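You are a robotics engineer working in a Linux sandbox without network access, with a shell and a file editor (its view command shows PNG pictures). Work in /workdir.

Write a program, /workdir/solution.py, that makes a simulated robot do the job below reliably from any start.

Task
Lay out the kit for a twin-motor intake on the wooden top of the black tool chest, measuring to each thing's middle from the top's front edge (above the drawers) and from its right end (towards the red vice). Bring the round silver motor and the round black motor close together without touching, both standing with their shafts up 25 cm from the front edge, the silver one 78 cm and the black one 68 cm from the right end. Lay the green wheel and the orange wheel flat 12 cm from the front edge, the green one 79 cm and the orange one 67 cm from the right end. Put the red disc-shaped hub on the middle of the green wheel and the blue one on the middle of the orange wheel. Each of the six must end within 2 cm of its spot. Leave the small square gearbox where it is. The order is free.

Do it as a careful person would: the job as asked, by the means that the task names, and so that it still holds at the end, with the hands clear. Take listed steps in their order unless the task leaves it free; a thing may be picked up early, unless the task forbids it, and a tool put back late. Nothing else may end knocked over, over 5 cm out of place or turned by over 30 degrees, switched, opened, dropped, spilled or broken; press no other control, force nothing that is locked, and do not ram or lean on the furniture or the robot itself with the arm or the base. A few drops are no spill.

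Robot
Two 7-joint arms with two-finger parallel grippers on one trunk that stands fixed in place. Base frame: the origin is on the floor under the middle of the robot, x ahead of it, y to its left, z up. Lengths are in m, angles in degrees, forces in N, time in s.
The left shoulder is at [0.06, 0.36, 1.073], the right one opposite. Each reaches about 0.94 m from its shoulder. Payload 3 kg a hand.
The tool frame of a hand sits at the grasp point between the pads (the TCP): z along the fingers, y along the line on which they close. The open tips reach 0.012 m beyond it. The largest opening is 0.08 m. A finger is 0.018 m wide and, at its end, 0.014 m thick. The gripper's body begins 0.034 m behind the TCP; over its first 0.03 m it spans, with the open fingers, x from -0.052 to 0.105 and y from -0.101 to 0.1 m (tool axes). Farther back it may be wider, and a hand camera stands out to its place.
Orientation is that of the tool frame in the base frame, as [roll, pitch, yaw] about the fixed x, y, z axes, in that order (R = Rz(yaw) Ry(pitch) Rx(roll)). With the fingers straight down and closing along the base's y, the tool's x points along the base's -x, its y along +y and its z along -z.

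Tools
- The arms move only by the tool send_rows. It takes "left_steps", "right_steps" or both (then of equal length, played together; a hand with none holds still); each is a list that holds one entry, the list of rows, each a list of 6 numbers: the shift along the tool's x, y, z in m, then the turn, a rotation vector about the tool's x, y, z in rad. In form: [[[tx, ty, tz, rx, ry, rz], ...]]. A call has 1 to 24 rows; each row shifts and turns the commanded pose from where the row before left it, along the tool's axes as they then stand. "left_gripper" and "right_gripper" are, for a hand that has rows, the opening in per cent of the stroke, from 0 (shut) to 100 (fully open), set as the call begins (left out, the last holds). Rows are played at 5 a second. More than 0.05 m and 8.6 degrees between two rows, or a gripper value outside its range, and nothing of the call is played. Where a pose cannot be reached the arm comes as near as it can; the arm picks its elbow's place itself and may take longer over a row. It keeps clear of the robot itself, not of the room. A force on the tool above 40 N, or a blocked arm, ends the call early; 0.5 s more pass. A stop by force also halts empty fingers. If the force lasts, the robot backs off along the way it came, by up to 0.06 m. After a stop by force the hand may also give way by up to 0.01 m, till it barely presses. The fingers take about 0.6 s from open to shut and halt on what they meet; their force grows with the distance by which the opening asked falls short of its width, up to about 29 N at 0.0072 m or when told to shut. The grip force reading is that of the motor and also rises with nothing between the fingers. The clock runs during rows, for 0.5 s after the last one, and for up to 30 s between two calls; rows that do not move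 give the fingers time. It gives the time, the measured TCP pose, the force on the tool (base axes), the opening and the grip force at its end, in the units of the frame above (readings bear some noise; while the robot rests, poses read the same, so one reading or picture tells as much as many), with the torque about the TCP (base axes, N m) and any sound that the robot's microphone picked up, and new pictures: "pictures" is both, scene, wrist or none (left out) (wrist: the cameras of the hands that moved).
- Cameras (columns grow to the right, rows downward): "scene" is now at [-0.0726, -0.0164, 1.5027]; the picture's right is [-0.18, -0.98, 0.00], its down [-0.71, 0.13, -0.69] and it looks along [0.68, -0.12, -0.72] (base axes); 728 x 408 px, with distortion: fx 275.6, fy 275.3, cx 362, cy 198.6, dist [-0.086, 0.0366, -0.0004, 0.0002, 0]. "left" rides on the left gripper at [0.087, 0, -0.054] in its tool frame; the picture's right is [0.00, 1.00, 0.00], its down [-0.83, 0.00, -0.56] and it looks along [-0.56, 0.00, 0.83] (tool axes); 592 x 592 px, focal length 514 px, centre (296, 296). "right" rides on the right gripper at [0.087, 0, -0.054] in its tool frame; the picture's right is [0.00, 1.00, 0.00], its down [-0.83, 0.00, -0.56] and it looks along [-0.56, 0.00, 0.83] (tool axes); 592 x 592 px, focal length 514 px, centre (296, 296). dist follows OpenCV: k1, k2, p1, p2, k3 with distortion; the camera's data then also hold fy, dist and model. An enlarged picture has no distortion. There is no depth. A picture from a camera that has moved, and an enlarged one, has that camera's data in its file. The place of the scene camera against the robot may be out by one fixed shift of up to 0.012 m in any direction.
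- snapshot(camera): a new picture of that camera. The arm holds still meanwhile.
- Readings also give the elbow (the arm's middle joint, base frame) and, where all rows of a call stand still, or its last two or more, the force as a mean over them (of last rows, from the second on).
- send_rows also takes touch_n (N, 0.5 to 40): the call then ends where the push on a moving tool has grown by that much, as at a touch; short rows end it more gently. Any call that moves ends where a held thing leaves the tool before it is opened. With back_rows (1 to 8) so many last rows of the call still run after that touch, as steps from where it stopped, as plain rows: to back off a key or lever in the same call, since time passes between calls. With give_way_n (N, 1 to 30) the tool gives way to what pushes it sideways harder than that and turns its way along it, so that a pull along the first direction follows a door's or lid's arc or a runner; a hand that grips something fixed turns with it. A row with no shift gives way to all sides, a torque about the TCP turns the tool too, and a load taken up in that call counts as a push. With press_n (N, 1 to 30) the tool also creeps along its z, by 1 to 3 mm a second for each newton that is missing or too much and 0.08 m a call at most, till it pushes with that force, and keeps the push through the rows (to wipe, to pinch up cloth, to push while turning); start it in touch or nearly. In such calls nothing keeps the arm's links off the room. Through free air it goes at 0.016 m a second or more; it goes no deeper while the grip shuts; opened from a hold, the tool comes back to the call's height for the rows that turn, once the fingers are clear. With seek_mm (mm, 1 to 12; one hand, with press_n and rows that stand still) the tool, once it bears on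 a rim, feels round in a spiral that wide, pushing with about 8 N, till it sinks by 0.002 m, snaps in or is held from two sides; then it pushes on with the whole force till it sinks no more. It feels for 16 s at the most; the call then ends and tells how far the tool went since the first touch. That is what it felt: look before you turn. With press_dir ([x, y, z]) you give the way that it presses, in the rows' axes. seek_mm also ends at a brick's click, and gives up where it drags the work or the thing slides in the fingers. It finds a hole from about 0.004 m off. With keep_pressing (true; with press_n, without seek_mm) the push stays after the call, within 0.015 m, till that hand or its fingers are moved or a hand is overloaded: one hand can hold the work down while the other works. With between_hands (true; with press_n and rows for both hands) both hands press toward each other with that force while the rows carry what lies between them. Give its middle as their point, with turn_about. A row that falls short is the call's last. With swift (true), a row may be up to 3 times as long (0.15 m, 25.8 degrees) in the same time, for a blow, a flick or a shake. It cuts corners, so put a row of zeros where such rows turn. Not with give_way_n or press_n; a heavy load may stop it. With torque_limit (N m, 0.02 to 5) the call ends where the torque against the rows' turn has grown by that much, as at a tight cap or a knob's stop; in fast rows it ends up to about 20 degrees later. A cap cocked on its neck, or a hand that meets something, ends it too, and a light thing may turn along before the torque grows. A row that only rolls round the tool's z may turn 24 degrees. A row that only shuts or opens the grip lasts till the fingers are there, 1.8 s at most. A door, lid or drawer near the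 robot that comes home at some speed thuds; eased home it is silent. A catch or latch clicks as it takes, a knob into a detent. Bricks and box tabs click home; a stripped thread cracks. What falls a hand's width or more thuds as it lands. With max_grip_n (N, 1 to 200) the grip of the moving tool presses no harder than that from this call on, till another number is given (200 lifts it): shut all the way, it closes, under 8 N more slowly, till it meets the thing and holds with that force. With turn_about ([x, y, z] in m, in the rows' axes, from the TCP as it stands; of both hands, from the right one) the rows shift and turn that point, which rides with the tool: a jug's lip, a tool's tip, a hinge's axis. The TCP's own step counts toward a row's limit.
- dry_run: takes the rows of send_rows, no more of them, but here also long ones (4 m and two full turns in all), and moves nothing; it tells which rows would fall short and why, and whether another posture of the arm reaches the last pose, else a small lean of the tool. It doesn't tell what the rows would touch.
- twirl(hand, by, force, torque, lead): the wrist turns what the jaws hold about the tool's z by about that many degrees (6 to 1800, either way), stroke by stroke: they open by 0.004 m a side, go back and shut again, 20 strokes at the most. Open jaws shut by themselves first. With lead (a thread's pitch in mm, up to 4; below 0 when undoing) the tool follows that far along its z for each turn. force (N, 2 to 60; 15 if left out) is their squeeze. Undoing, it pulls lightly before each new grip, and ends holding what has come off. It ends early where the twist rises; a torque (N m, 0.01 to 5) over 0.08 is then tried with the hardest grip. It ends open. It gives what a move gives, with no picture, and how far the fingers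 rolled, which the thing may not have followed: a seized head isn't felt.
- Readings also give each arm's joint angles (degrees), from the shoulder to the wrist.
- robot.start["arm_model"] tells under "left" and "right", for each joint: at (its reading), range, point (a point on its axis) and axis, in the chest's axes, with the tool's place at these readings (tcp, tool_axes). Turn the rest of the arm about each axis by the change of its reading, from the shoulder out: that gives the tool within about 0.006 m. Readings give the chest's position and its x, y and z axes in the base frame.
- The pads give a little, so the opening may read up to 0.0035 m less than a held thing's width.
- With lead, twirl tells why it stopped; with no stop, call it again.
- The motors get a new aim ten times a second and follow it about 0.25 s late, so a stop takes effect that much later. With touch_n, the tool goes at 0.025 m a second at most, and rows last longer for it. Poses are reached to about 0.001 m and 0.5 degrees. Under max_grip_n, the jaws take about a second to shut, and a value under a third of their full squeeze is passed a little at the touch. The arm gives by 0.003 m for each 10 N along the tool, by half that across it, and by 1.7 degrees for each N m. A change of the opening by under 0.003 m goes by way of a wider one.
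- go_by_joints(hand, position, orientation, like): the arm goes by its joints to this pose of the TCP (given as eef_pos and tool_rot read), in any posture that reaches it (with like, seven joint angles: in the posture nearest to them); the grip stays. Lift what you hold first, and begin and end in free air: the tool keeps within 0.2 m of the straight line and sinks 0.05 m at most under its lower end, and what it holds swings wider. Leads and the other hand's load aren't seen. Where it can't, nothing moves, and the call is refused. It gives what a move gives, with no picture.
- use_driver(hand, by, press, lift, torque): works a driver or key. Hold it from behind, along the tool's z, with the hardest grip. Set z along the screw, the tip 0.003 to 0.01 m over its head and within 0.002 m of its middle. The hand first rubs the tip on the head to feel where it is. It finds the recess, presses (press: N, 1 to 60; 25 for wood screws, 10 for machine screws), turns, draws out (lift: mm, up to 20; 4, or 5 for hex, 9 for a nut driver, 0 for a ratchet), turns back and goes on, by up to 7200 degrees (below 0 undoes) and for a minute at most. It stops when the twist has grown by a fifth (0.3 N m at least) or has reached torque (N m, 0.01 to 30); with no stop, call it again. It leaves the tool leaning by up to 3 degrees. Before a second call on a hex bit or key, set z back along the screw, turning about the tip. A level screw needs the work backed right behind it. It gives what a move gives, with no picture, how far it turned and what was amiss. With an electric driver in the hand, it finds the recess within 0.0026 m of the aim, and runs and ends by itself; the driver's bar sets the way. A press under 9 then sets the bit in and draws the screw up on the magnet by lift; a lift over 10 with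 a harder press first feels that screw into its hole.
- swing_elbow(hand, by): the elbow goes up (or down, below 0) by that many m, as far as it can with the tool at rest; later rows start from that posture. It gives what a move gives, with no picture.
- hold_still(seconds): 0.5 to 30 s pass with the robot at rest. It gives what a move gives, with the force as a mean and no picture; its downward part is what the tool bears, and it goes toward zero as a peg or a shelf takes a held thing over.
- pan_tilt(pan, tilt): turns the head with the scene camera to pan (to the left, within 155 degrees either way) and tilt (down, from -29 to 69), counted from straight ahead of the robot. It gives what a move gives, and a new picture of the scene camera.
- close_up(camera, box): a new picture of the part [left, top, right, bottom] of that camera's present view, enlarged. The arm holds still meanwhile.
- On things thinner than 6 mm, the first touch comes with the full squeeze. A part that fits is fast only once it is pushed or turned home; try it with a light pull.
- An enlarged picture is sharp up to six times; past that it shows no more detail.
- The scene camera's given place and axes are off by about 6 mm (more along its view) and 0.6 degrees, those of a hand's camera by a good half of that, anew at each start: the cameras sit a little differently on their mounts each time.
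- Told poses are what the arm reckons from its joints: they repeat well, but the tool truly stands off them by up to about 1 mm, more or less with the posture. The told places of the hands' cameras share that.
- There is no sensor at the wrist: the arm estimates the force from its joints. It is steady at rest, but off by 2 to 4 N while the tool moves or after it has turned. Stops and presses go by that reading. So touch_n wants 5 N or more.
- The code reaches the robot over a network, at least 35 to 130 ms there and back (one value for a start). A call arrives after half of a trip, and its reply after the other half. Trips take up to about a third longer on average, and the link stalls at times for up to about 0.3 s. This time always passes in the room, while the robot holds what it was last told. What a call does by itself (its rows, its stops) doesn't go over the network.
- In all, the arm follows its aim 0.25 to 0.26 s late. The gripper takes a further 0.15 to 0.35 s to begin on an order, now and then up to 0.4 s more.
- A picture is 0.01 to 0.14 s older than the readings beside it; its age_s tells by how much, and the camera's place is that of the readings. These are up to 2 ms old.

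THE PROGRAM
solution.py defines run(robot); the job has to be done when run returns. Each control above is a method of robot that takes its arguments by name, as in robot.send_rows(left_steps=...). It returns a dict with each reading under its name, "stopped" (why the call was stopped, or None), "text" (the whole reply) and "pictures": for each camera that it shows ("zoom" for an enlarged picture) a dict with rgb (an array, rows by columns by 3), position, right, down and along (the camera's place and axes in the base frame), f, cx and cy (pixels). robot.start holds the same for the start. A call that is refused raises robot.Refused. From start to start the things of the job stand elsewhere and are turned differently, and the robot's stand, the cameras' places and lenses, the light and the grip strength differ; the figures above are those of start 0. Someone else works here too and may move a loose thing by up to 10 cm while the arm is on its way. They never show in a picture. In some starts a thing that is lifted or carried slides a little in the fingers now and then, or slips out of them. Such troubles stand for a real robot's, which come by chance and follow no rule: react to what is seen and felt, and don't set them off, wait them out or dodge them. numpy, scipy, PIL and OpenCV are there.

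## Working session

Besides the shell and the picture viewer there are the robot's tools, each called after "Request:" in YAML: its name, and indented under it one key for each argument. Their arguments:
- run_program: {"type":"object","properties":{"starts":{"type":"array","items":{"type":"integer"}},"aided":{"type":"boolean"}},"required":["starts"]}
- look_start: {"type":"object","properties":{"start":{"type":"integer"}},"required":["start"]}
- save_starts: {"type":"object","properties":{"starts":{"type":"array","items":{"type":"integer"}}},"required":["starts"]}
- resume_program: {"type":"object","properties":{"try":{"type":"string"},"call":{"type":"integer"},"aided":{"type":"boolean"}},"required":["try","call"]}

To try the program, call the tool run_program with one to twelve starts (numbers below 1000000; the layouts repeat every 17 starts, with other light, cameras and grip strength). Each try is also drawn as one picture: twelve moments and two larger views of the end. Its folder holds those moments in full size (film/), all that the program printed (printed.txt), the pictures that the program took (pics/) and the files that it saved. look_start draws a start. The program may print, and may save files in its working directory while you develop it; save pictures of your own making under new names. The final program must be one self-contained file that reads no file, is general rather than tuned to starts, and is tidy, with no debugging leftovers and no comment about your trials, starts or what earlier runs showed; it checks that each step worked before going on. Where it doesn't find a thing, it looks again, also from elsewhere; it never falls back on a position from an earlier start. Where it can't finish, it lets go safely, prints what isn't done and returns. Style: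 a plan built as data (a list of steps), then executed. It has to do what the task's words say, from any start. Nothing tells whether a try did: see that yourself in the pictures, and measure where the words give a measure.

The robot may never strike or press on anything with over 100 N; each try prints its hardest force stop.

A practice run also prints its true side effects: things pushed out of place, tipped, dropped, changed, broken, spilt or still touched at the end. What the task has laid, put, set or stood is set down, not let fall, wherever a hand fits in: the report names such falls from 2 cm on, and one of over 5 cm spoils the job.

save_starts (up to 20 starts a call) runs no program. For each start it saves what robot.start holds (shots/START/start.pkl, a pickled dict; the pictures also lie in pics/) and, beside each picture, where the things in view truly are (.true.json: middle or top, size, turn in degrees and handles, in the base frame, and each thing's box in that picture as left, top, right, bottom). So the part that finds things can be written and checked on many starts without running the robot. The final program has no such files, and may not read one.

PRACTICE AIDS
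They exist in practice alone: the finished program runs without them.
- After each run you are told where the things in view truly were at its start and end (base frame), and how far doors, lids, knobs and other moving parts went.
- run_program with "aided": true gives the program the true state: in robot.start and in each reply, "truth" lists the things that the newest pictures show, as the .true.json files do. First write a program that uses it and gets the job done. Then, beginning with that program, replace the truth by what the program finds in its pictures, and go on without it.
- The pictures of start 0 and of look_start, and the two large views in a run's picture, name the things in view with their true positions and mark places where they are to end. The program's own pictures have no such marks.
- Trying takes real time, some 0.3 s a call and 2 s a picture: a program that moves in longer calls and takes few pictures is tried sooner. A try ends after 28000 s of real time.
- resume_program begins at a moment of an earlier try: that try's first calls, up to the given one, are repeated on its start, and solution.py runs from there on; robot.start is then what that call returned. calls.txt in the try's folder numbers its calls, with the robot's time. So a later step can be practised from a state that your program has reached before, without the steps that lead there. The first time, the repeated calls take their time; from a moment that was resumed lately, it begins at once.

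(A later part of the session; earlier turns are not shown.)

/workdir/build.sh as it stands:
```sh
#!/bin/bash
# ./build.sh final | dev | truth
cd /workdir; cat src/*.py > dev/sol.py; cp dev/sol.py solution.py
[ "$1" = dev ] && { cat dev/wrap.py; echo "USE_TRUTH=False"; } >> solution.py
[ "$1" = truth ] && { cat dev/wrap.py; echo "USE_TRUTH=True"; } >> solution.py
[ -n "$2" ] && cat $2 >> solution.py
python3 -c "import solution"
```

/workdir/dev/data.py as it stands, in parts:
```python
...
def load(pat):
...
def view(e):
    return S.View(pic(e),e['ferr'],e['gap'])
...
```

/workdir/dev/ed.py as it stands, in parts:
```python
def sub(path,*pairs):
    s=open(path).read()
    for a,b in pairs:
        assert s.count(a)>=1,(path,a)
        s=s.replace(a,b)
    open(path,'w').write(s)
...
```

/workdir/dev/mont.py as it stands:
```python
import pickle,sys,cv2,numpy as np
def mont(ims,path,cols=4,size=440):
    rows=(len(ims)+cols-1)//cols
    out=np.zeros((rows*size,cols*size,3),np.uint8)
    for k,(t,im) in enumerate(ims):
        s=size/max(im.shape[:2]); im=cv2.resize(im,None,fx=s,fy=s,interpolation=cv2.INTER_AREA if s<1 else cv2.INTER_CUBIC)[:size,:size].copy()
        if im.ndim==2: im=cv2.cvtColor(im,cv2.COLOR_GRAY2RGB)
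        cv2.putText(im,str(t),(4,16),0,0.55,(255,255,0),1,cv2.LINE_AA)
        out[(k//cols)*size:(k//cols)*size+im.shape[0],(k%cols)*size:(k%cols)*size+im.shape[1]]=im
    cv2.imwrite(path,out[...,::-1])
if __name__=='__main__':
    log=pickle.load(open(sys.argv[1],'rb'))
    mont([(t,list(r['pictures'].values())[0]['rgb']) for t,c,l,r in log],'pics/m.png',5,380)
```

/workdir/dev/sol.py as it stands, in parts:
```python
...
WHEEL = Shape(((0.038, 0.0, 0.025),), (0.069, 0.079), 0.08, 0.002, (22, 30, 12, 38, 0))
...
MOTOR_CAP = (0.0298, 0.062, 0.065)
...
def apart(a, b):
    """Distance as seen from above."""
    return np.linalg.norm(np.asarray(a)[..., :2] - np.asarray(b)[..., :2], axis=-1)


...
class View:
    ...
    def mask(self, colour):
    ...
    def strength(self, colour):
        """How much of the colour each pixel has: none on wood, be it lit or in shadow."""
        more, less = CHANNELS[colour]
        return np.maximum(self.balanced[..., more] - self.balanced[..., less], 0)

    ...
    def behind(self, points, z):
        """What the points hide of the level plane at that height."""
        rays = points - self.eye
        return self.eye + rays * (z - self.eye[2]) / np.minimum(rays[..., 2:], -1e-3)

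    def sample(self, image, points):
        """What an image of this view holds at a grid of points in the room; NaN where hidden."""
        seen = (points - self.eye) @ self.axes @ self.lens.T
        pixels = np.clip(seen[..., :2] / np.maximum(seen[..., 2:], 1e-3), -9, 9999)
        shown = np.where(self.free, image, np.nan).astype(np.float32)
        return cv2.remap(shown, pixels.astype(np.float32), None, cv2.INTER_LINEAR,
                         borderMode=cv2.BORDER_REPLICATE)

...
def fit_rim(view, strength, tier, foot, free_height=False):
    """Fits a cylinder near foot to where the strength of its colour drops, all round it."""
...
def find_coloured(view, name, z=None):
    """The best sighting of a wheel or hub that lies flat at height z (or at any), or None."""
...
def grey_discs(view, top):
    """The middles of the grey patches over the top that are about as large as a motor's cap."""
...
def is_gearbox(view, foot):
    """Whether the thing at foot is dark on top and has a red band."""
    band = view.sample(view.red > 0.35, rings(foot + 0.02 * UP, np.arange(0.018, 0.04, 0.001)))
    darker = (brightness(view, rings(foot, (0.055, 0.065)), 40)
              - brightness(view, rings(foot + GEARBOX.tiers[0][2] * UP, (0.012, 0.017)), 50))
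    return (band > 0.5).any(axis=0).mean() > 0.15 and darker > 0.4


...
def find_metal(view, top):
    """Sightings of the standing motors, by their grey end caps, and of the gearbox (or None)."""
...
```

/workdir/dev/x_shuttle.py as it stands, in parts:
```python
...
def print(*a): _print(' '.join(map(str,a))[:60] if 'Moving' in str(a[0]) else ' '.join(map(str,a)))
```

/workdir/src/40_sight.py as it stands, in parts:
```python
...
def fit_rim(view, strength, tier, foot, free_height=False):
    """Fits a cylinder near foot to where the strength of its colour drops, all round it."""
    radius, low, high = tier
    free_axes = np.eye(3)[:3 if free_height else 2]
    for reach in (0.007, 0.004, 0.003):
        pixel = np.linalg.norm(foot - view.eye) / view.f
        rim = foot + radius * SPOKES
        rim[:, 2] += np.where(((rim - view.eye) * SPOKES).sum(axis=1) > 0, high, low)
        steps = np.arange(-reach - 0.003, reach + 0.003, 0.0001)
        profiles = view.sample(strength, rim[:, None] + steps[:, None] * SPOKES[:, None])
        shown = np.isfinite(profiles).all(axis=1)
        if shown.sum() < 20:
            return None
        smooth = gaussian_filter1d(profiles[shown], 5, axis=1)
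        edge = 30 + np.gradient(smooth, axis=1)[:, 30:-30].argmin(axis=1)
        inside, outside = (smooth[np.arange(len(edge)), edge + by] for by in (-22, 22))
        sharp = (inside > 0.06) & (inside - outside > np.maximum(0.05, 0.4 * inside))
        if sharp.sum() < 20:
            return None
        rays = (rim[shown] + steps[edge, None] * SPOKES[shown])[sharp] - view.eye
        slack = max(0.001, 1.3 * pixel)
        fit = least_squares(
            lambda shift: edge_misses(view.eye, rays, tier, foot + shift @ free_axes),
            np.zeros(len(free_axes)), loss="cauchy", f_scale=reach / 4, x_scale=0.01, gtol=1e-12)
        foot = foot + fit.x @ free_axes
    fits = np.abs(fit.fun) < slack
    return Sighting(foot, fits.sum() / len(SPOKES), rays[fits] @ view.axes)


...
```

```bash
cd /workdir && cat src/50_job.py | tail -n +421; ls dev
```

```text
            part = (lying_on(other) + [other])[0]
            if (place := self.free_place(part)) is not None:
                return part, place
        raise Trouble(f"no hand can take the {name} to its spot")

    def lay(self, name):
        """Puts a part on its spot, till a look at it shows it there."""
        base = THINGS[name].spot
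        if isinstance(base, str):
            self.lay(base)
        for _ in range(8):
            self.locate(name)
            if self.off_spot(name) < CLOSE_ENOUGH:
                return
            part, goal = self.next_move(name)
            try:
                self.carry(part, goal)
            except Trouble as trouble:
                print(f"Moving the {part}: {trouble}; looking again")
            if part != name:
                self.locate(part)
        raise Trouble(f"the {name} didn't get to its spot")

    def inspect(self):
        """Looks afresh at the whole kit. Gives the steps that put right what is off."""
        self.where.clear()
        for parts, lean in ((MOTORS, 30), (WHEELS, 0)):
            middle = np.mean([self.spot(name) for name in parts], axis=0)
            self.note(self.look_at(middle, 0.33, lean))
        self.inspections += 1
        if max(map(self.off_spot, KIT)) > CLOSE_ENOUGH + 0.003 and self.inspections < 4:
            return [Step("survey")] + [Step("lay", name) for name in KIT] + [Step("inspect")]
        return []

    def finish(self):
        """Gets the hands clear and tells how the job stands."""
        for side, arm in self.arms.items():
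            try:
                if self.top:
                    self.let_go(arm)
                    self.park(side)
            except (Trouble, self.robot.Refused) as trouble:
                print(f"The {side} arm isn't parked: {trouble}")
        for name in KIT:
            off = self.off_spot(name) if self.inspections else np.inf
            print(f"Done: the {name} lies {off * 1000:.0f} mm from its spot" if off < ALLOWED
                  else f"Not done: the {name} isn't on its spot")


ESSENTIAL = ("find_top", "park", "measure_edges")


def run(robot):
    job = Job(robot)
    plan = deque(build_plan())
    try:
        while plan:
            action, subject = plan.popleft()
            try:
                plan.extend(getattr(job, action)(*[subject] if subject else []) or [])
            except (Trouble, robot.Refused) as trouble:
                print(f"Step '{action}' failed: {trouble}")
                if action in ESSENTIAL:
                    break
    finally:
        job.finish()
colstat.py
data.py
ed.py
mont.py
moves.py
offjob.py
pics.py
show.py
simplan.py
sol.py
val1.py
val2.py
val3.py
val4.py
wrap.py
x_lean.py
x_scr.py
x_shuttle.py
xbase.py
```

```bash
cd /workdir && cat dev/wrap.py dev/data.py dev/val1.py dev/ed.py dev/x_shuttle.py dev/x_scr.py; ls runs runs/013 runs/013/*
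```

```text
# ======== development wrapper
import pickle as _pk, time as _time, traceback as _tb, sys as _sys
_NAMES=["silver motor","black motor","green wheel","orange wheel","red hub","blue hub"]
class _Proxy:
    def __init__(s,r):
        s._r=r; s.start=r.start; s.Refused=r.Refused; s.log=[]; s.truth={}; s.n=0; s.job=None; s._t(r.start)
    def _t(s,rep):
        T=rep.get('truth')
        if not T: return
        s.raw=T
        for kind,names in (('motor',_NAMES[:2]),('intake wheel',_NAMES[2:4]),('wheel hub',_NAMES[4:]),('gearbox',['gearbox'])):
            L=[t for t in T if t['name']==kind]
            if len(L)!=len(names):
                if not all(n in s.truth for n in names): continue
                names=[min(names,key=lambda n:apart(s.truth[n],t['centre'])) for t in L]
            for n,t in zip(names,L):
                s.truth[n]=np.array(t['centre'][:2]+[t['foot_top_z'][0],t['tilt']])
    def __getattr__(s,k):
        f=getattr(s._r,k)
        def call(**kw):
            rep=f(**kw); s.n+=1
            old=dict(s.truth); s._t(rep)
            chain=[]; fr=_sys._getframe(1)
            while fr and fr.f_code.co_name!='run': chain.append(fr.f_code.co_name); fr=fr.f_back
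            chain='<'.join(c for c in chain if c not in('play',))
            h=kw.get('hand') or ('left' if 'left_steps' in kw else 'right' if 'right_steps' in kw else None)
            if h and 'time_s' in rep:
                s.f.write(f"{s.n} {chain} {h[0]} t{rep['time_s']} {rep[h+'_eef_pos']} {rep[h+'_tool_rot']} F{rep[h+'_force']} g{rep[h+'_finger_gap']} {rep[h+'_grasp_force']} q{[int(v) for v in rep[h+'_joint angles']]} {(rep['stopped'] or '')[:70]} {' '.join(l for l in rep['text'].splitlines() if 'out of reach' in l or 'sound' in l or 'heard' in l)}\n")
            else: s.f.write(f"{s.n} {chain} {k}\n")
            for n in s.truth:
                if n in old and (np.abs(old[n]-s.truth[n])>[0.0015,0.0015,0.0015,1]).any(): s.f.write(f"      TRUE {n} {old[n].tolist()} -> {s.truth[n].tolist()}\n")
            for c,p in (rep.get('pictures') or {}).items():
                j=s.job; arm=j.arms.get(c)
                q=dict(p); q['rgb']=cv2.imencode('.png',p['rgb'],[cv2.IMWRITE_PNG_COMPRESSION,1])[1]
                s.log.append(dict(n=s.n,chain=chain,cam=c,pic=q,truth=dict(s.truth),raw=rep.get('truth'),err=arm.camera_error.copy() if arm else None,gap=arm.gap if arm else None,pose=tuple(arm.pose) if arm else None,
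                                  top=(j.top.corner.copy(),j.top.facing) if j.top else None,where=dict(j.where)))
            return rep
        return call
_Job=Job; _run=run; _fit_camera=fit_camera
def fit_camera(*a,**k):
    r=_fit_camera(*a,**k); print('  cal',np.round(r[0][:3]*1000,1),np.round(np.degrees(r[0][3:]),2),np.round(r[1],4),'misfit %.2f'%(r[2]*1000)); return r
class Job(_Job):
    def __init__(s,robot):
        super().__init__(robot); robot.job=s
    def measure_edges(s):
        super().measure_edges(); print('  top',np.round(s.top.corner,4),round(s.top.facing,2))
    def note(s,view,*a,**k):
        seen=super().note(view,*a,**k); T=s.robot.truth
        s.robot.f.write('      saw '+'; '.join(f"{n} {np.round(1000*(g.foot-T[n][:3]),1).tolist() if n in T else np.round(g.foot,4).tolist()} {g.share:.2f}" for n,g in seen.items())+'\n')
        if USE_TRUTH:
            for n in ("silver motor","black motor","gearbox"):
                if n in T and np.isfinite(view.sample(view.light,T[n][:3]+0.06*UP)):
                    seen[n]=Sighting(T[n][:3].copy(),1.0,None); s.where[n]=seen[n].foot
        return seen
def run(robot):
    p=_Proxy(robot); p.f=open('trace.txt','w'); t=_time.process_time()
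    try: _run(p)
    finally:
        p.f.close(); _pk.dump(p.log,open('log.pkl','wb')); print('  cpu %.0f s, %d pictures'%(_time.process_time()-t,len(p.log)))
import pickle,glob,sys,cv2,numpy as np
sys.path.insert(0,'/workdir/dev')
import sol as S
from mont import mont
np.set_printoptions(precision=3,suppress=True,linewidth=200)
def load(pat):
    for f in sorted(glob.glob(f'/workdir/runs/{pat}/log.pkl')):
        L=pickle.load(open(f,'rb'))
        errs={}
        for e in L:
            if e['err'] is not None and e['err'].any(): errs[e['cam']]=e['err']
        for e in L:
            e['run']=f.split('/')[-2]; e['tag']=e['run'].replace('_start','/')+':'+str(e['n']); e['ferr']=errs.get(e['cam'],np.zeros(6)); e['ftop']=S.Top(*L[-1]['top']) if L[-1]['top'] else None
            yield e
def pic(e):
    p=dict(e['pic']); p['rgb']=cv2.imdecode(p['rgb'],1); return p
def view(e):
    return S.View(pic(e),e['ferr'],e['gap'])
def proj(v,X):
    s=(X-v.eye)@v.axes@v.lens.T; return s[...,:2]/s[...,2:]
def crop(v,X,r,im=None):
    im=v.picture['rgb'] if im is None else im
    u=proj(v,X); k=r*v.f/((X-v.eye)@v.axes[:,2])
    M=np.array([[100/k,0,100-u[0]*100/k],[0,100/k,100-u[1]*100/k]])
    return cv2.warpAffine(im,M,(200,200))
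import sys; sys.path.insert(0,'/workdir/dev')
from data import *
from multiprocessing import Pool
import time
def one(run):
    out=[]
    for e in load(run):
        if e['cam'] not in('left','right') or 'calibrate' in e['chain']: continue
        v=view(e); top=e['ftop']; T=e['truth']
        for n in S.COLOURED:
            z=top.z+(0.025 if T[n][2]>1.01 else 0)
            g=S.find_coloured(v,n,z)
            sh=S.THINGS[n].shape
            vis=np.isfinite(v.sample(v.light,(T[n][:3]+sh.tiers[0][2]*S.UP+(sh.radius+.006)*S.SPOKES)[None])).mean()
            out.append((e['tag'],e['chain'],n,vis,None if g is None else g.share,None if g is None else (g.foot-T[n][:3])[:2]*1000))
    return out
if __name__=='__main__':
    runs=[r.split('/')[-1] for p in sys.argv[1:] for r in sorted(glob.glob('/workdir/runs/'+p))]
    with Pool(2) as p: R=sum(p.map(one,runs),[])
    pickle.dump(R,open('/tmp/val1.pkl','wb'))
    for n in S.COLOURED:
        r=[x for x in R if x[2]==n]
        full=[x for x in r if x[3]>0.99]
        sh=np.array([x[4] or 0 for x in full]); er=np.array([np.linalg.norm(x[5]) for x in r if x[4]])
        print(n,len(full),'share pct',np.percentile(sh,[0,2,5,10,50]),'err',np.percentile(er,[50,90,99,100]))
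        for x in r:
            if (x[3]>0.99 and (x[4] or 0)<0.75) or (x[4] and np.linalg.norm(x[5])>3.5): print('   ',x[0],x[1][:40],round(x[3],2),x[4] and round(x[4],2),x[5])
def sub(path,*pairs):
    s=open(path).read()
    for a,b in pairs:
        assert s.count(a)>=1,(path,a)
        s=s.replace(a,b)
    open(path,'w').write(s)
def between(path,a,b,new):
    s=open(path).read(); i=s.index(a); j=s.index(b,i)
    open(path,'w').write(s[:i]+new+s[j:])

# stress: carry parts back and forth
_bp=build_plan
def build_plan():
    return _bp()[:-5]+[Step("shuttle",k+1) for k in range(16)]+_bp()[-5:-3]+[Step("shuttle",k+101) for k in range(6)]+_bp()[-3:]
def _sh(s,k):
    rng=np.random.default_rng(100+k+int(1e4*abs(s.robot.start['left_eef_pos'][0])))
    n=MOTORS[k>8] if k<100 else WHEELS[k>103]
    for _ in range(2000):
        p=s.spot(n)+rng.uniform(.15,.35)*level(s.top.facing+rng.uniform(70,110)*(1 if n in('silver motor','green wheel') else -1))
        gap=min(apart(p,q)-s.shape(o).radius-s.shape(n).radius for o,q in s.where.items() if o!=n)
        if gap>.03 and s.top.holds(p,.06) and s.plan_transfer(n,p): break
    else: return
    try: s.carry(n,p)
    except Trouble as t: print(k,n,str(t)[:80])
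    s.lay(n)
Job.shuttle=_sh
_print=print
def print(*a): _print(' '.join(map(str,a))[:60] if 'Moving' in str(a[0]) else ' '.join(map(str,a)))

# sabotage: scramble parts, drop hubs over the rims
_bp=build_plan
def build_plan():
    return _bp()[:-1]+[Step("drop",k+1) for k in range(2)]+[Step("scr",k+1) for k in range(3)]+[Step("inspect")]
def _offs(s):
    T=s.robot.truth
    return [int(1000*apart(T[n],T[THINGS[n].spot] if n in HUBS else s.spot(n))) for n in KIT],'tilt',int(max(T[n][3] for n in KIT))
def _drop(s,k):
    rng=np.random.default_rng(k+int(1e4*abs(s.robot.start['left_eef_pos'][0])))
    name=HUBS[k%2]; s.lay(name)
    d=rng.uniform(.036,.052); a=rng.uniform(55,130); h=s.top.facing+(1 if name=='red hub' else -1)*a
    arm,pick,place=s.approach(name,s.spot(name)); s.grip(name,arm,pick)
    up=raised(pick,CARRY_HEIGHT); arm.move([up,Pose(up.point+d*level(h),up.axes)],0.012)
    arm.set_fingers(0.05); s.where[name]=np.append(arm.pose.point[:2],s.top.z); s.let_go(arm)
    T=s.robot.truth; n0=s.robot.n
    print('drop',name,'dir %d dist %.3f tilt %d'%(a,apart(T[name],T[THINGS[name].spot]),T[name][3]),'call',n0)
    s.lay(name)
    print('     ',s.robot.n-n0,'calls',*_offs(s))
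def _scr(s,k):
    rng=np.random.default_rng(100+k+int(1e4*abs(s.robot.start['left_eef_pos'][0])))
    i=rng.integers(2)
    parts=[MOTORS[i]] if k==1 else [HUBS[i],WHEELS[i],MOTORS[rng.integers(2)]]
    for n in parts:
        s.locate(n)
        for _ in range(20000):
            p=s.top.point(rng.uniform(.3,1.15),rng.uniform(.04,.4 if n in MOTORS else .32))
            gap=min(apart(p,q)-s.shape(o).radius-s.shape(n).radius for o,q in s.where.items() if o!=n)
            r=min(apart(a.shoulder,p) for a in s.arms.values())
            if gap>.01 and (.912<r<.935 if k==1 else gap<.05 or n in HUBS) and s.plan_transfer(n,p): break
        else: continue
        print(' scr',n,np.round(s.top.measure(p),2),'gap %.3f reach %.3f'%(gap,r),'call',s.robot.n)
        s.carry(n,p); s.locate(n)
    n0=s.robot.n; s.survey()
    for n in KIT*2:
        if s.off_spot(n)>.009: s.lay(n)
    print('     ',s.robot.n-n0,'calls',*_offs(s))
Job.drop=_drop; Job.scr=_scr
runs:
002_start10
003_start0
004_start0
008_start0
008_start10
009_start1
009_start16
009_start29
009_start3
009_start31
009_start34
009_start43
009_start5
009_start59
009_start6
009_start63
009_start66
010_start11
010_start13
010_start18
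010_start2
010_start27
010_start34
010_start4
010_start43
010_start59
010_start7
011_start11
011_start2
012_start13
012_start27
012_start34
012_start43
012_start59
012_start6
013_start13
013_start34
013_start43
013_start6ls: cannot access 'runs/013': No such file or directory
ls: cannot access 'runs/013/*': No such file or directory
```

```bash
cd /workdir && cat > /tmp/t1.py <<'E'
import sys; sys.path.insert(0,'/workdir/dev')
from data import *
for e in load('013_start13'):
    if e['n'] in (587,593,599):
        v=view(e); T=e['truth']; n='green wheel'; top=e['ftop']
        st=v.strength('green')
        foot=T[n][:3]; radius,low,high=S.WHEEL.tiers[0]
        rim = foot + radius * S.SPOKES
        rim[:, 2] += np.where(((rim - v.eye) * S.SPOKES).sum(axis=1) > 0, high, low)
        ins=v.sample(st,(rim-0.0022*S.SPOKES)[None])[0]; out=v.sample(st,(rim+0.0022*S.SPOKES)[None])[0]
        print(e['n'],np.round(ins[::3],2),np.round(out[::3],2),sep='\n')
        cv2.imwrite(f'/tmp/w{e["n"]}.png',np.hstack([v.picture['rgb'][...,::-1],cv2.cvtColor(np.clip(st*600,0,255).astype(np.uint8),cv2.COLOR_GRAY2BGR)]))
E
python3 /tmp/t1.py
```

```text
587
[0.24 0.25 0.24 0.25 0.26 0.35 0.66 0.7  0.73 0.74 0.73 0.76 0.79 0.8  0.81 0.85 0.88 0.88 0.87 0.9  0.93 0.91 0.91 0.89 0.86 0.79 0.67 0.38 0.26 0.24]
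[0.   0.   0.   0.   0.   0.02 0.03 0.03 0.05 0.06 0.09 0.13 0.2  0.26 0.34  nan  nan  nan 0.26 0.17 0.14 0.14 0.11 0.07 0.07 0.06 0.07 0.04 0.   0.  ]
593
[0.29 0.26 0.27 0.25 0.33 0.4  0.51 0.59 0.84 0.81 0.8  0.77 0.8  0.83 0.8  0.82 0.77 0.8  0.83 0.81 0.85 0.9  0.9  0.93 0.98 0.99 0.98 0.92 0.87 0.61]
[0.   0.   0.01 0.   0.   0.   0.01 0.04 0.07 0.07 0.08 0.07 0.07 0.06 0.07 0.1  0.1   nan  nan  nan 0.17 0.17 0.13 0.09 0.09 0.06 0.08 0.04 0.07 0.  ]
599
[0.22 0.21 0.21 0.22 0.22 0.49 0.49 0.57 0.64 0.64 0.68 0.76 0.74 0.74 0.7  0.8  0.82 0.85 0.84 0.83 0.83 0.78 0.73 0.61 0.62 0.38 0.34 0.3  0.26 0.22]
[0.   0.   0.   0.   0.   0.02 0.05 0.16 0.34 0.46 0.58 0.56 0.62 0.63 0.56 0.48 0.36 0.25 0.15 0.08 0.01 0.07 0.08 0.05 0.05 0.03 0.01 0.   0.   0.  ]
```

View /tmp/w587.png

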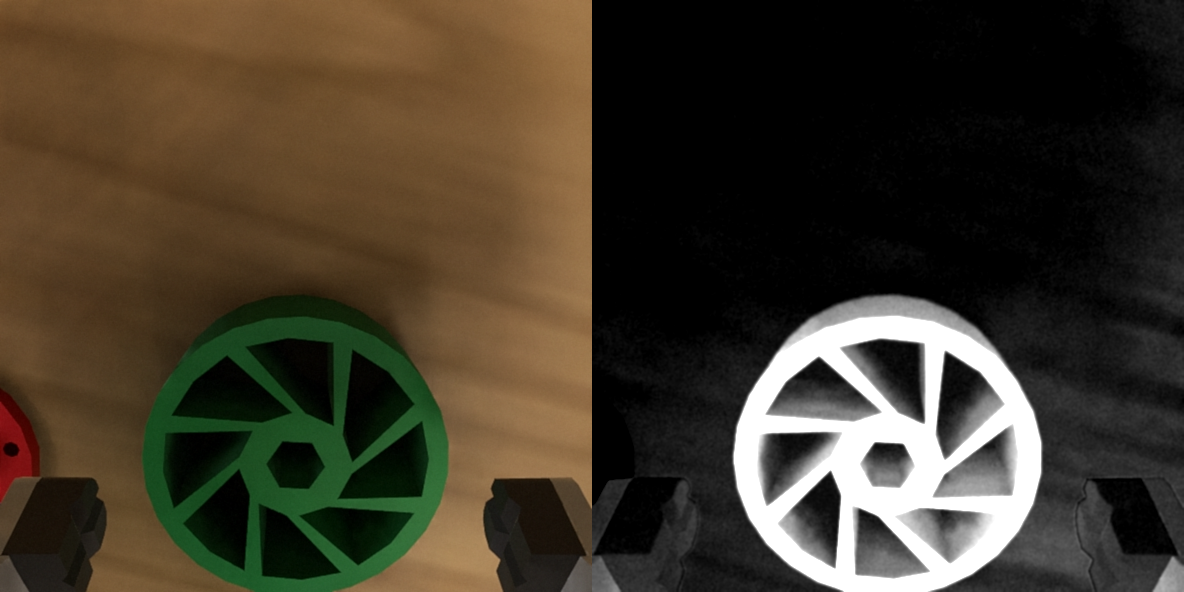

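```bash
cd /workdir && cat > /tmp/t2.py <<'E'
import sys; sys.path.insert(0,'/workdir/dev')
from data import *
ls=S.least_squares
def spy(*a,**k):
    r=ls(*a,**k); print(len(r.fun),np.round(r.x*1000,1),np.round(r.fun[::2]*1000,1)); return r
S.least_squares=spy
for e in load('013_start13'):
    if e['n'] in (587,599):
        v=view(e); T=e['truth']; n='green wheel'; top=e['ftop']
        print(e['n'],top.z,e['ferr'],T[n])
        print(S.find_coloured(v,n,top.z))
E
python3 /tmp/t2.py
```

```text
587 0.9951743574344519 [-0.001 -0.005 -0.006  0.01   0.005 -0.005] [0.721 0.39  0.995 0.   ]
50 [-0.3 -1. ] [0.  0.3 0.1 0.1 0.1 0.1 0.3 0.2 0.4 0.6 0.5 1.  1.1 1.1 1.3 1.4 1.3 1.3 0.7 0.4 0.3 0.3 0.2 0.2 0.2]
57 [0.1 0.1] [ 0.2  0.1  0.1  0.2 -0.   0.1  0.5  0.   0.3  0.5  0.4  0.5  1.1  1.   1.1  1.2  1.3  1.5  1.5  1.4  1.2  0.6  0.6  0.3  0.2  0.4  0.3  0.2  0.2]
61 [ 0.1 -0. ] [ 0.1  0.  -0.1  0.  -0.1  0.1  0.2  0.2  0.2  0.4  0.4  0.5  1.   1.1  1.3  1.2  1.4  1.7  1.5  1.5  1.4  1.3  1.4  0.6  0.5  0.2  0.1  0.3  0.1  0.1  0.1]
None
599 0.9951743574344519 [-0.001 -0.005 -0.006  0.01   0.005 -0.005] [0.721 0.39  0.995 0.   ]
70 [-1.2  0. ] [1.  0.8 0.9 1.  0.8 0.8 0.9 0.9 1.1 1.1 1.2 1.2 1.1 1.2 1.1 1.1 1.2 1.1 1.1 1.3 1.1 1.1 1.2 1.  1.1 0.9 0.6 0.8 0.9 0.8 1.  0.8 0.8 0.9 0.8]
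72 [0.3 0.2] [0.7 0.5 0.5 0.6 0.4 0.6 0.5 0.5 0.8 1.  1.1 1.  1.3 1.2 1.2 1.4 1.3 1.5 1.4 1.4 1.7 1.5 1.5 1.6 1.4 1.5 1.  0.7 1.  0.8 0.9 0.9 0.8 0.6 0.6 0.5]
76 [ 0.3 -0.3] [0.4 0.2 0.2 0.4 0.2 0.5 0.5 0.6 0.9 0.8 1.3 1.6 1.5 1.6 1.7 1.6 1.8 1.8 1.7 1.8 1.8 1.8 1.9 1.6 1.6 1.5 1.4 0.7 0.7 0.3 0.6 0.5 0.4 0.5 0.3 0.2 0.2 0.1]
None
```

```bash
cd /workdir
cat > dev/val5.py <<'E'
# last looks: error along closing direction, share
import sys; sys.path.insert(0,'/workdir/dev')
from data import *
from multiprocessing import Pool
def one(run):
    out=[]
    for e in load(run):
        if not e['chain'].startswith('view<approach'): continue
        v=view(e); top=e['ftop']; T=e['truth']; p,ax=e['pose']
        n=min(S.KIT,key=lambda n:S.apart(T[n],p))
        if S.apart(T[n],p)>0.01 or T[n][3]>5: continue
        if n in S.COLOURED: g=S.find_coloured(v,n,top.z+(0.025 if T[n][2]>1.01 else 0))
        else: g=min(S.find_metal(v,top)[0],key=lambda g:S.apart(g.foot,p),default=None)
        out.append((e['tag'],n,0 if g is None else g.share,np.nan if g is None else (g.foot-T[n][:3])@ax[:,1]*1000,np.nan if g is None else S.apart(g.foot,T[n])*1000))
    return out
if __name__=='__main__':
    runs=[r.split('/')[-1] for p in sys.argv[1:] for r in sorted(glob.glob('/workdir/runs/'+p))]
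    with Pool(2) as p: R=sum(p.map(one,runs),[])
    for n in S.KIT:
        r=[x for x in R if x[1]==n]; a=np.array([x[2:] for x in r])
        print(n,len(r),'share',np.percentile(a[:,0],[0,5,25,50]),'across',np.nanpercentile(abs(a[:,1]),[50,90,100]),'all',np.nanpercentile(a[:,2],[50,90,100]),[x[0] for x in r if x[2]<.6][:8])
E
time python3 dev/val5.py '009*' '01[0-3]*'
python3 - <<'E'
import sys; sys.path.insert(0,'dev')
from ed import *
sub('src/40_sight.py',
("        pixel = np.linalg.norm(foot - view.eye) / view.f\n","        distance = np.linalg.norm(foot - view.eye)\n        slack = max(0.001, 1.3 * distance / view.f, 0.009 * radius / distance)\n"),
("        slack = max(0.001, 1.3 * pixel)\n",""),
("""            np.zeros(len(free_axes)), loss="cauchy", f_scale=reach / 4, x_scale=0.01, gtol=1e-12)""",
"""            np.zeros(len(free_axes)), loss="cauchy", f_scale=max(reach / 4, 0.75 * slack),
            x_scale=0.01, gtol=1e-12)"""))
E
./build.sh dev; python3 dev/val5.py '009*' '01[0-3]*'
```

```text
silver motor 122 share [0.    0.589 0.992 1.   ] across [0.998 1.824 2.81 ] all [1.689 2.717 3.06 ] ['012/13:320', '012/6:238', '012/6:248', '012/6:258', '012/6:268', '013/13:118', '013/13:257', '013/13:299']
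black motor 128 share [0.589 0.644 0.989 1.   ] across [0.492 0.984 1.588] all [0.646 1.176 3.417] ['013/6:483']
green wheel 141 share [0.    0.    0.611 0.844] across [0.7   1.32  2.496] all [1.13  1.932 2.498] ['009/5:98', '013/13:587', '013/13:593', '013/13:599', '013/13:605', '013/13:613', '013/13:619', '013/13:625']
orange wheel 63 share [0.544 0.602 0.706 0.833] across [0.399 0.869 1.163] all [0.612 0.986 1.752] ['009/16:107']
red hub 73 share [0.522 0.82  1.    1.   ] across [0.734 1.709 2.265] all [1.213 2.233 2.93 ] ['012/34:349']
blue hub 60 share [1. 1. 1. 1.] across [0.426 0.943 1.52 ] all [0.661 1.386 2.32 ] []
silver motor 122 share [0.    0.589 1.    1.   ] across [0.997 1.825 2.806] all [1.69  2.717 3.055] ['012/13:320', '012/6:238', '012/6:248', '012/6:258', '012/6:268', '013/13:118', '013/13:257', '013/13:299']
black motor 128 share [0.589 0.644 1.    1.   ] across [0.484 0.987 1.589] all [0.647 1.172 3.415] ['013/6:483']
green wheel 141 share [0.6   0.622 0.711 0.889] across [0.643 1.359 2.497] all [1.161 1.928 2.499] []
orange wheel 63 share [0.556 0.602 0.706 0.844] across [0.437 0.876 1.158] all [0.615 0.987 1.749] ['009/16:107']
red hub 73 share [0.522 0.88  1.    1.   ] across [0.73  1.715 2.265] all [1.254 2.228 2.868] ['012/34:349']
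blue hub 60 share [1. 1. 1. 1.] across [0.426 0.95  1.518] all [0.661 1.382 2.323] []
real	1m8.881s
user	1m34.570s
sys	0m13.670s
```

```bash
cd /workdir && cat dev/pics.py; python3 dev/pics.py 012/13:320 012/6:238 013/13:118,257 ; cat > /tmp/t3.py <<'E'
import sys; sys.path.insert(0,'/workdir/dev')
from data import *
for run,ns in (('012_start13',[320]),('012_start6',[238]),('013_start13',[118,257,299])):
  for e in load(run):
    if e['n'] in ns:
        v=view(e); T=e['truth']; top=e['ftop']; p,ax=e['pose']
        print(e['tag'],p,np.degrees(np.arccos(-ax[2,2])),T['silver motor'],[(g.foot,g.share) for g in S.find_metal(v,top)[0]])
E
python3 /tmp/t3.py
```

```text
import sys; sys.path.insert(0,'/workdir/dev')
from data import *
ims=[];cache={}
for tag in sys.argv[1:]:
    run=tag.split(':')[0].replace('/','_start')
    if run not in cache: cache={run:list(load(run))}
    for n in tag.split(':')[1].split(','):
        e=[e for e in cache[run] if e['n']>=int(n)][0]; ims.append((e['tag']+' '+e['chain'][:28],pic(e)['rgb']))
mont(ims,'/tmp/s.png',4,330)
012/13:320 [0.871 0.25  1.123] 60.20019991149476 [0.87  0.25  0.995 0.   ] [(array([0.87 , 0.251, 0.995]), np.float64(0.5666666666666667))]
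012/6:238 [0.791 0.113 1.122] 59.80045711054115 [0.792 0.112 0.995 0.   ] []
013/13:118 [0.925 0.092 1.122] 59.90045527730233 [0.924 0.091 0.995 0.   ] [(array([0.924, 0.092, 0.995]), np.float64(0.5888888888888889))]
013/13:257 [0.816 0.275 1.122] 60.40123934078249 [0.816 0.275 0.995 0.   ] [(array([0.815, 0.275, 0.995]), np.float64(0.5777777777777777))]
013/13:299 [0.842 0.112 1.122] 60.20019991149473 [0.842 0.111 0.995 0.   ] [(array([0.841, 0.111, 0.995]), np.float64(0.5888888888888889))]
```

View /tmp/s.png

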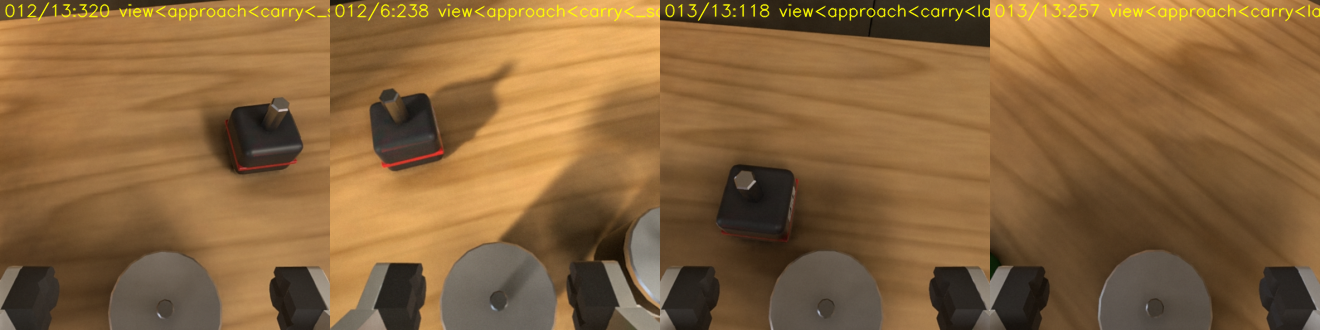

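```bash
cd /workdir && cat > /tmp/t3.py <<'E'
import sys; sys.path.insert(0,'/workdir/dev')
from data import *
for run,ns in (('012_start6',[238,248]),('013_start13',[118])):
  for e in load(run):
    if e['n'] in ns:
        v=view(e); T=e['truth']; top=e['ftop']; p,ax=e['pose']
        ds=S.grey_discs(v,top)
        print(e['tag'],ds, v.f)
        for m in ds:
            foot = v.behind(m, top.z + 0.036) - 0.036 * S.UP
            g=S.fit_rim(v, v.strength("grey"), S.MOTOR_CAP, m - S.MOTOR_CAP[1] * S.UP)
            print(S.is_gearbox(v,foot), g and g[:2])
        g=S.fit_rim(v, v.strength("grey"), S.MOTOR_CAP, T['silver motor'][:3]); print(g and g[:2])
        if e['n']==238: cv2.imwrite('/tmp/s.png',np.hstack([v.picture['rgb'][...,::-1],cv2.cvtColor((v.mask('grey')*155+v.free*100).astype(np.uint8),cv2.COLOR_GRAY2BGR)]))
E
python3 /tmp/t3.py
```

```text
012/6:238 [array([0.795, 0.112, 1.058]), array([0.915, 0.146, 1.058])] 513.6
False (array([0.792, 0.112, 0.996]), np.float64(0.3))
True (array([0.916, 0.152, 0.996]), np.float64(0.3888888888888889))
(array([0.792, 0.112, 0.995]), np.float64(0.3))
012/6:248 [array([0.795, 0.112, 1.058]), array([0.915, 0.146, 1.058])] 513.6
False (array([0.792, 0.112, 0.996]), np.float64(0.3))
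True (array([0.915, 0.152, 0.996]), np.float64(0.37777777777777777))
(array([0.792, 0.112, 0.995]), np.float64(0.3))
013/13:118 [array([0.927, 0.092, 1.057]), array([0.981, 0.144, 1.057])] 513.6
False (array([0.924, 0.092, 0.995]), np.float64(0.5888888888888889))
False (array([0.982, 0.149, 0.995]), np.float64(0.2222222222222222))
(array([0.924, 0.092, 0.995]), np.float64(0.5888888888888889))
```

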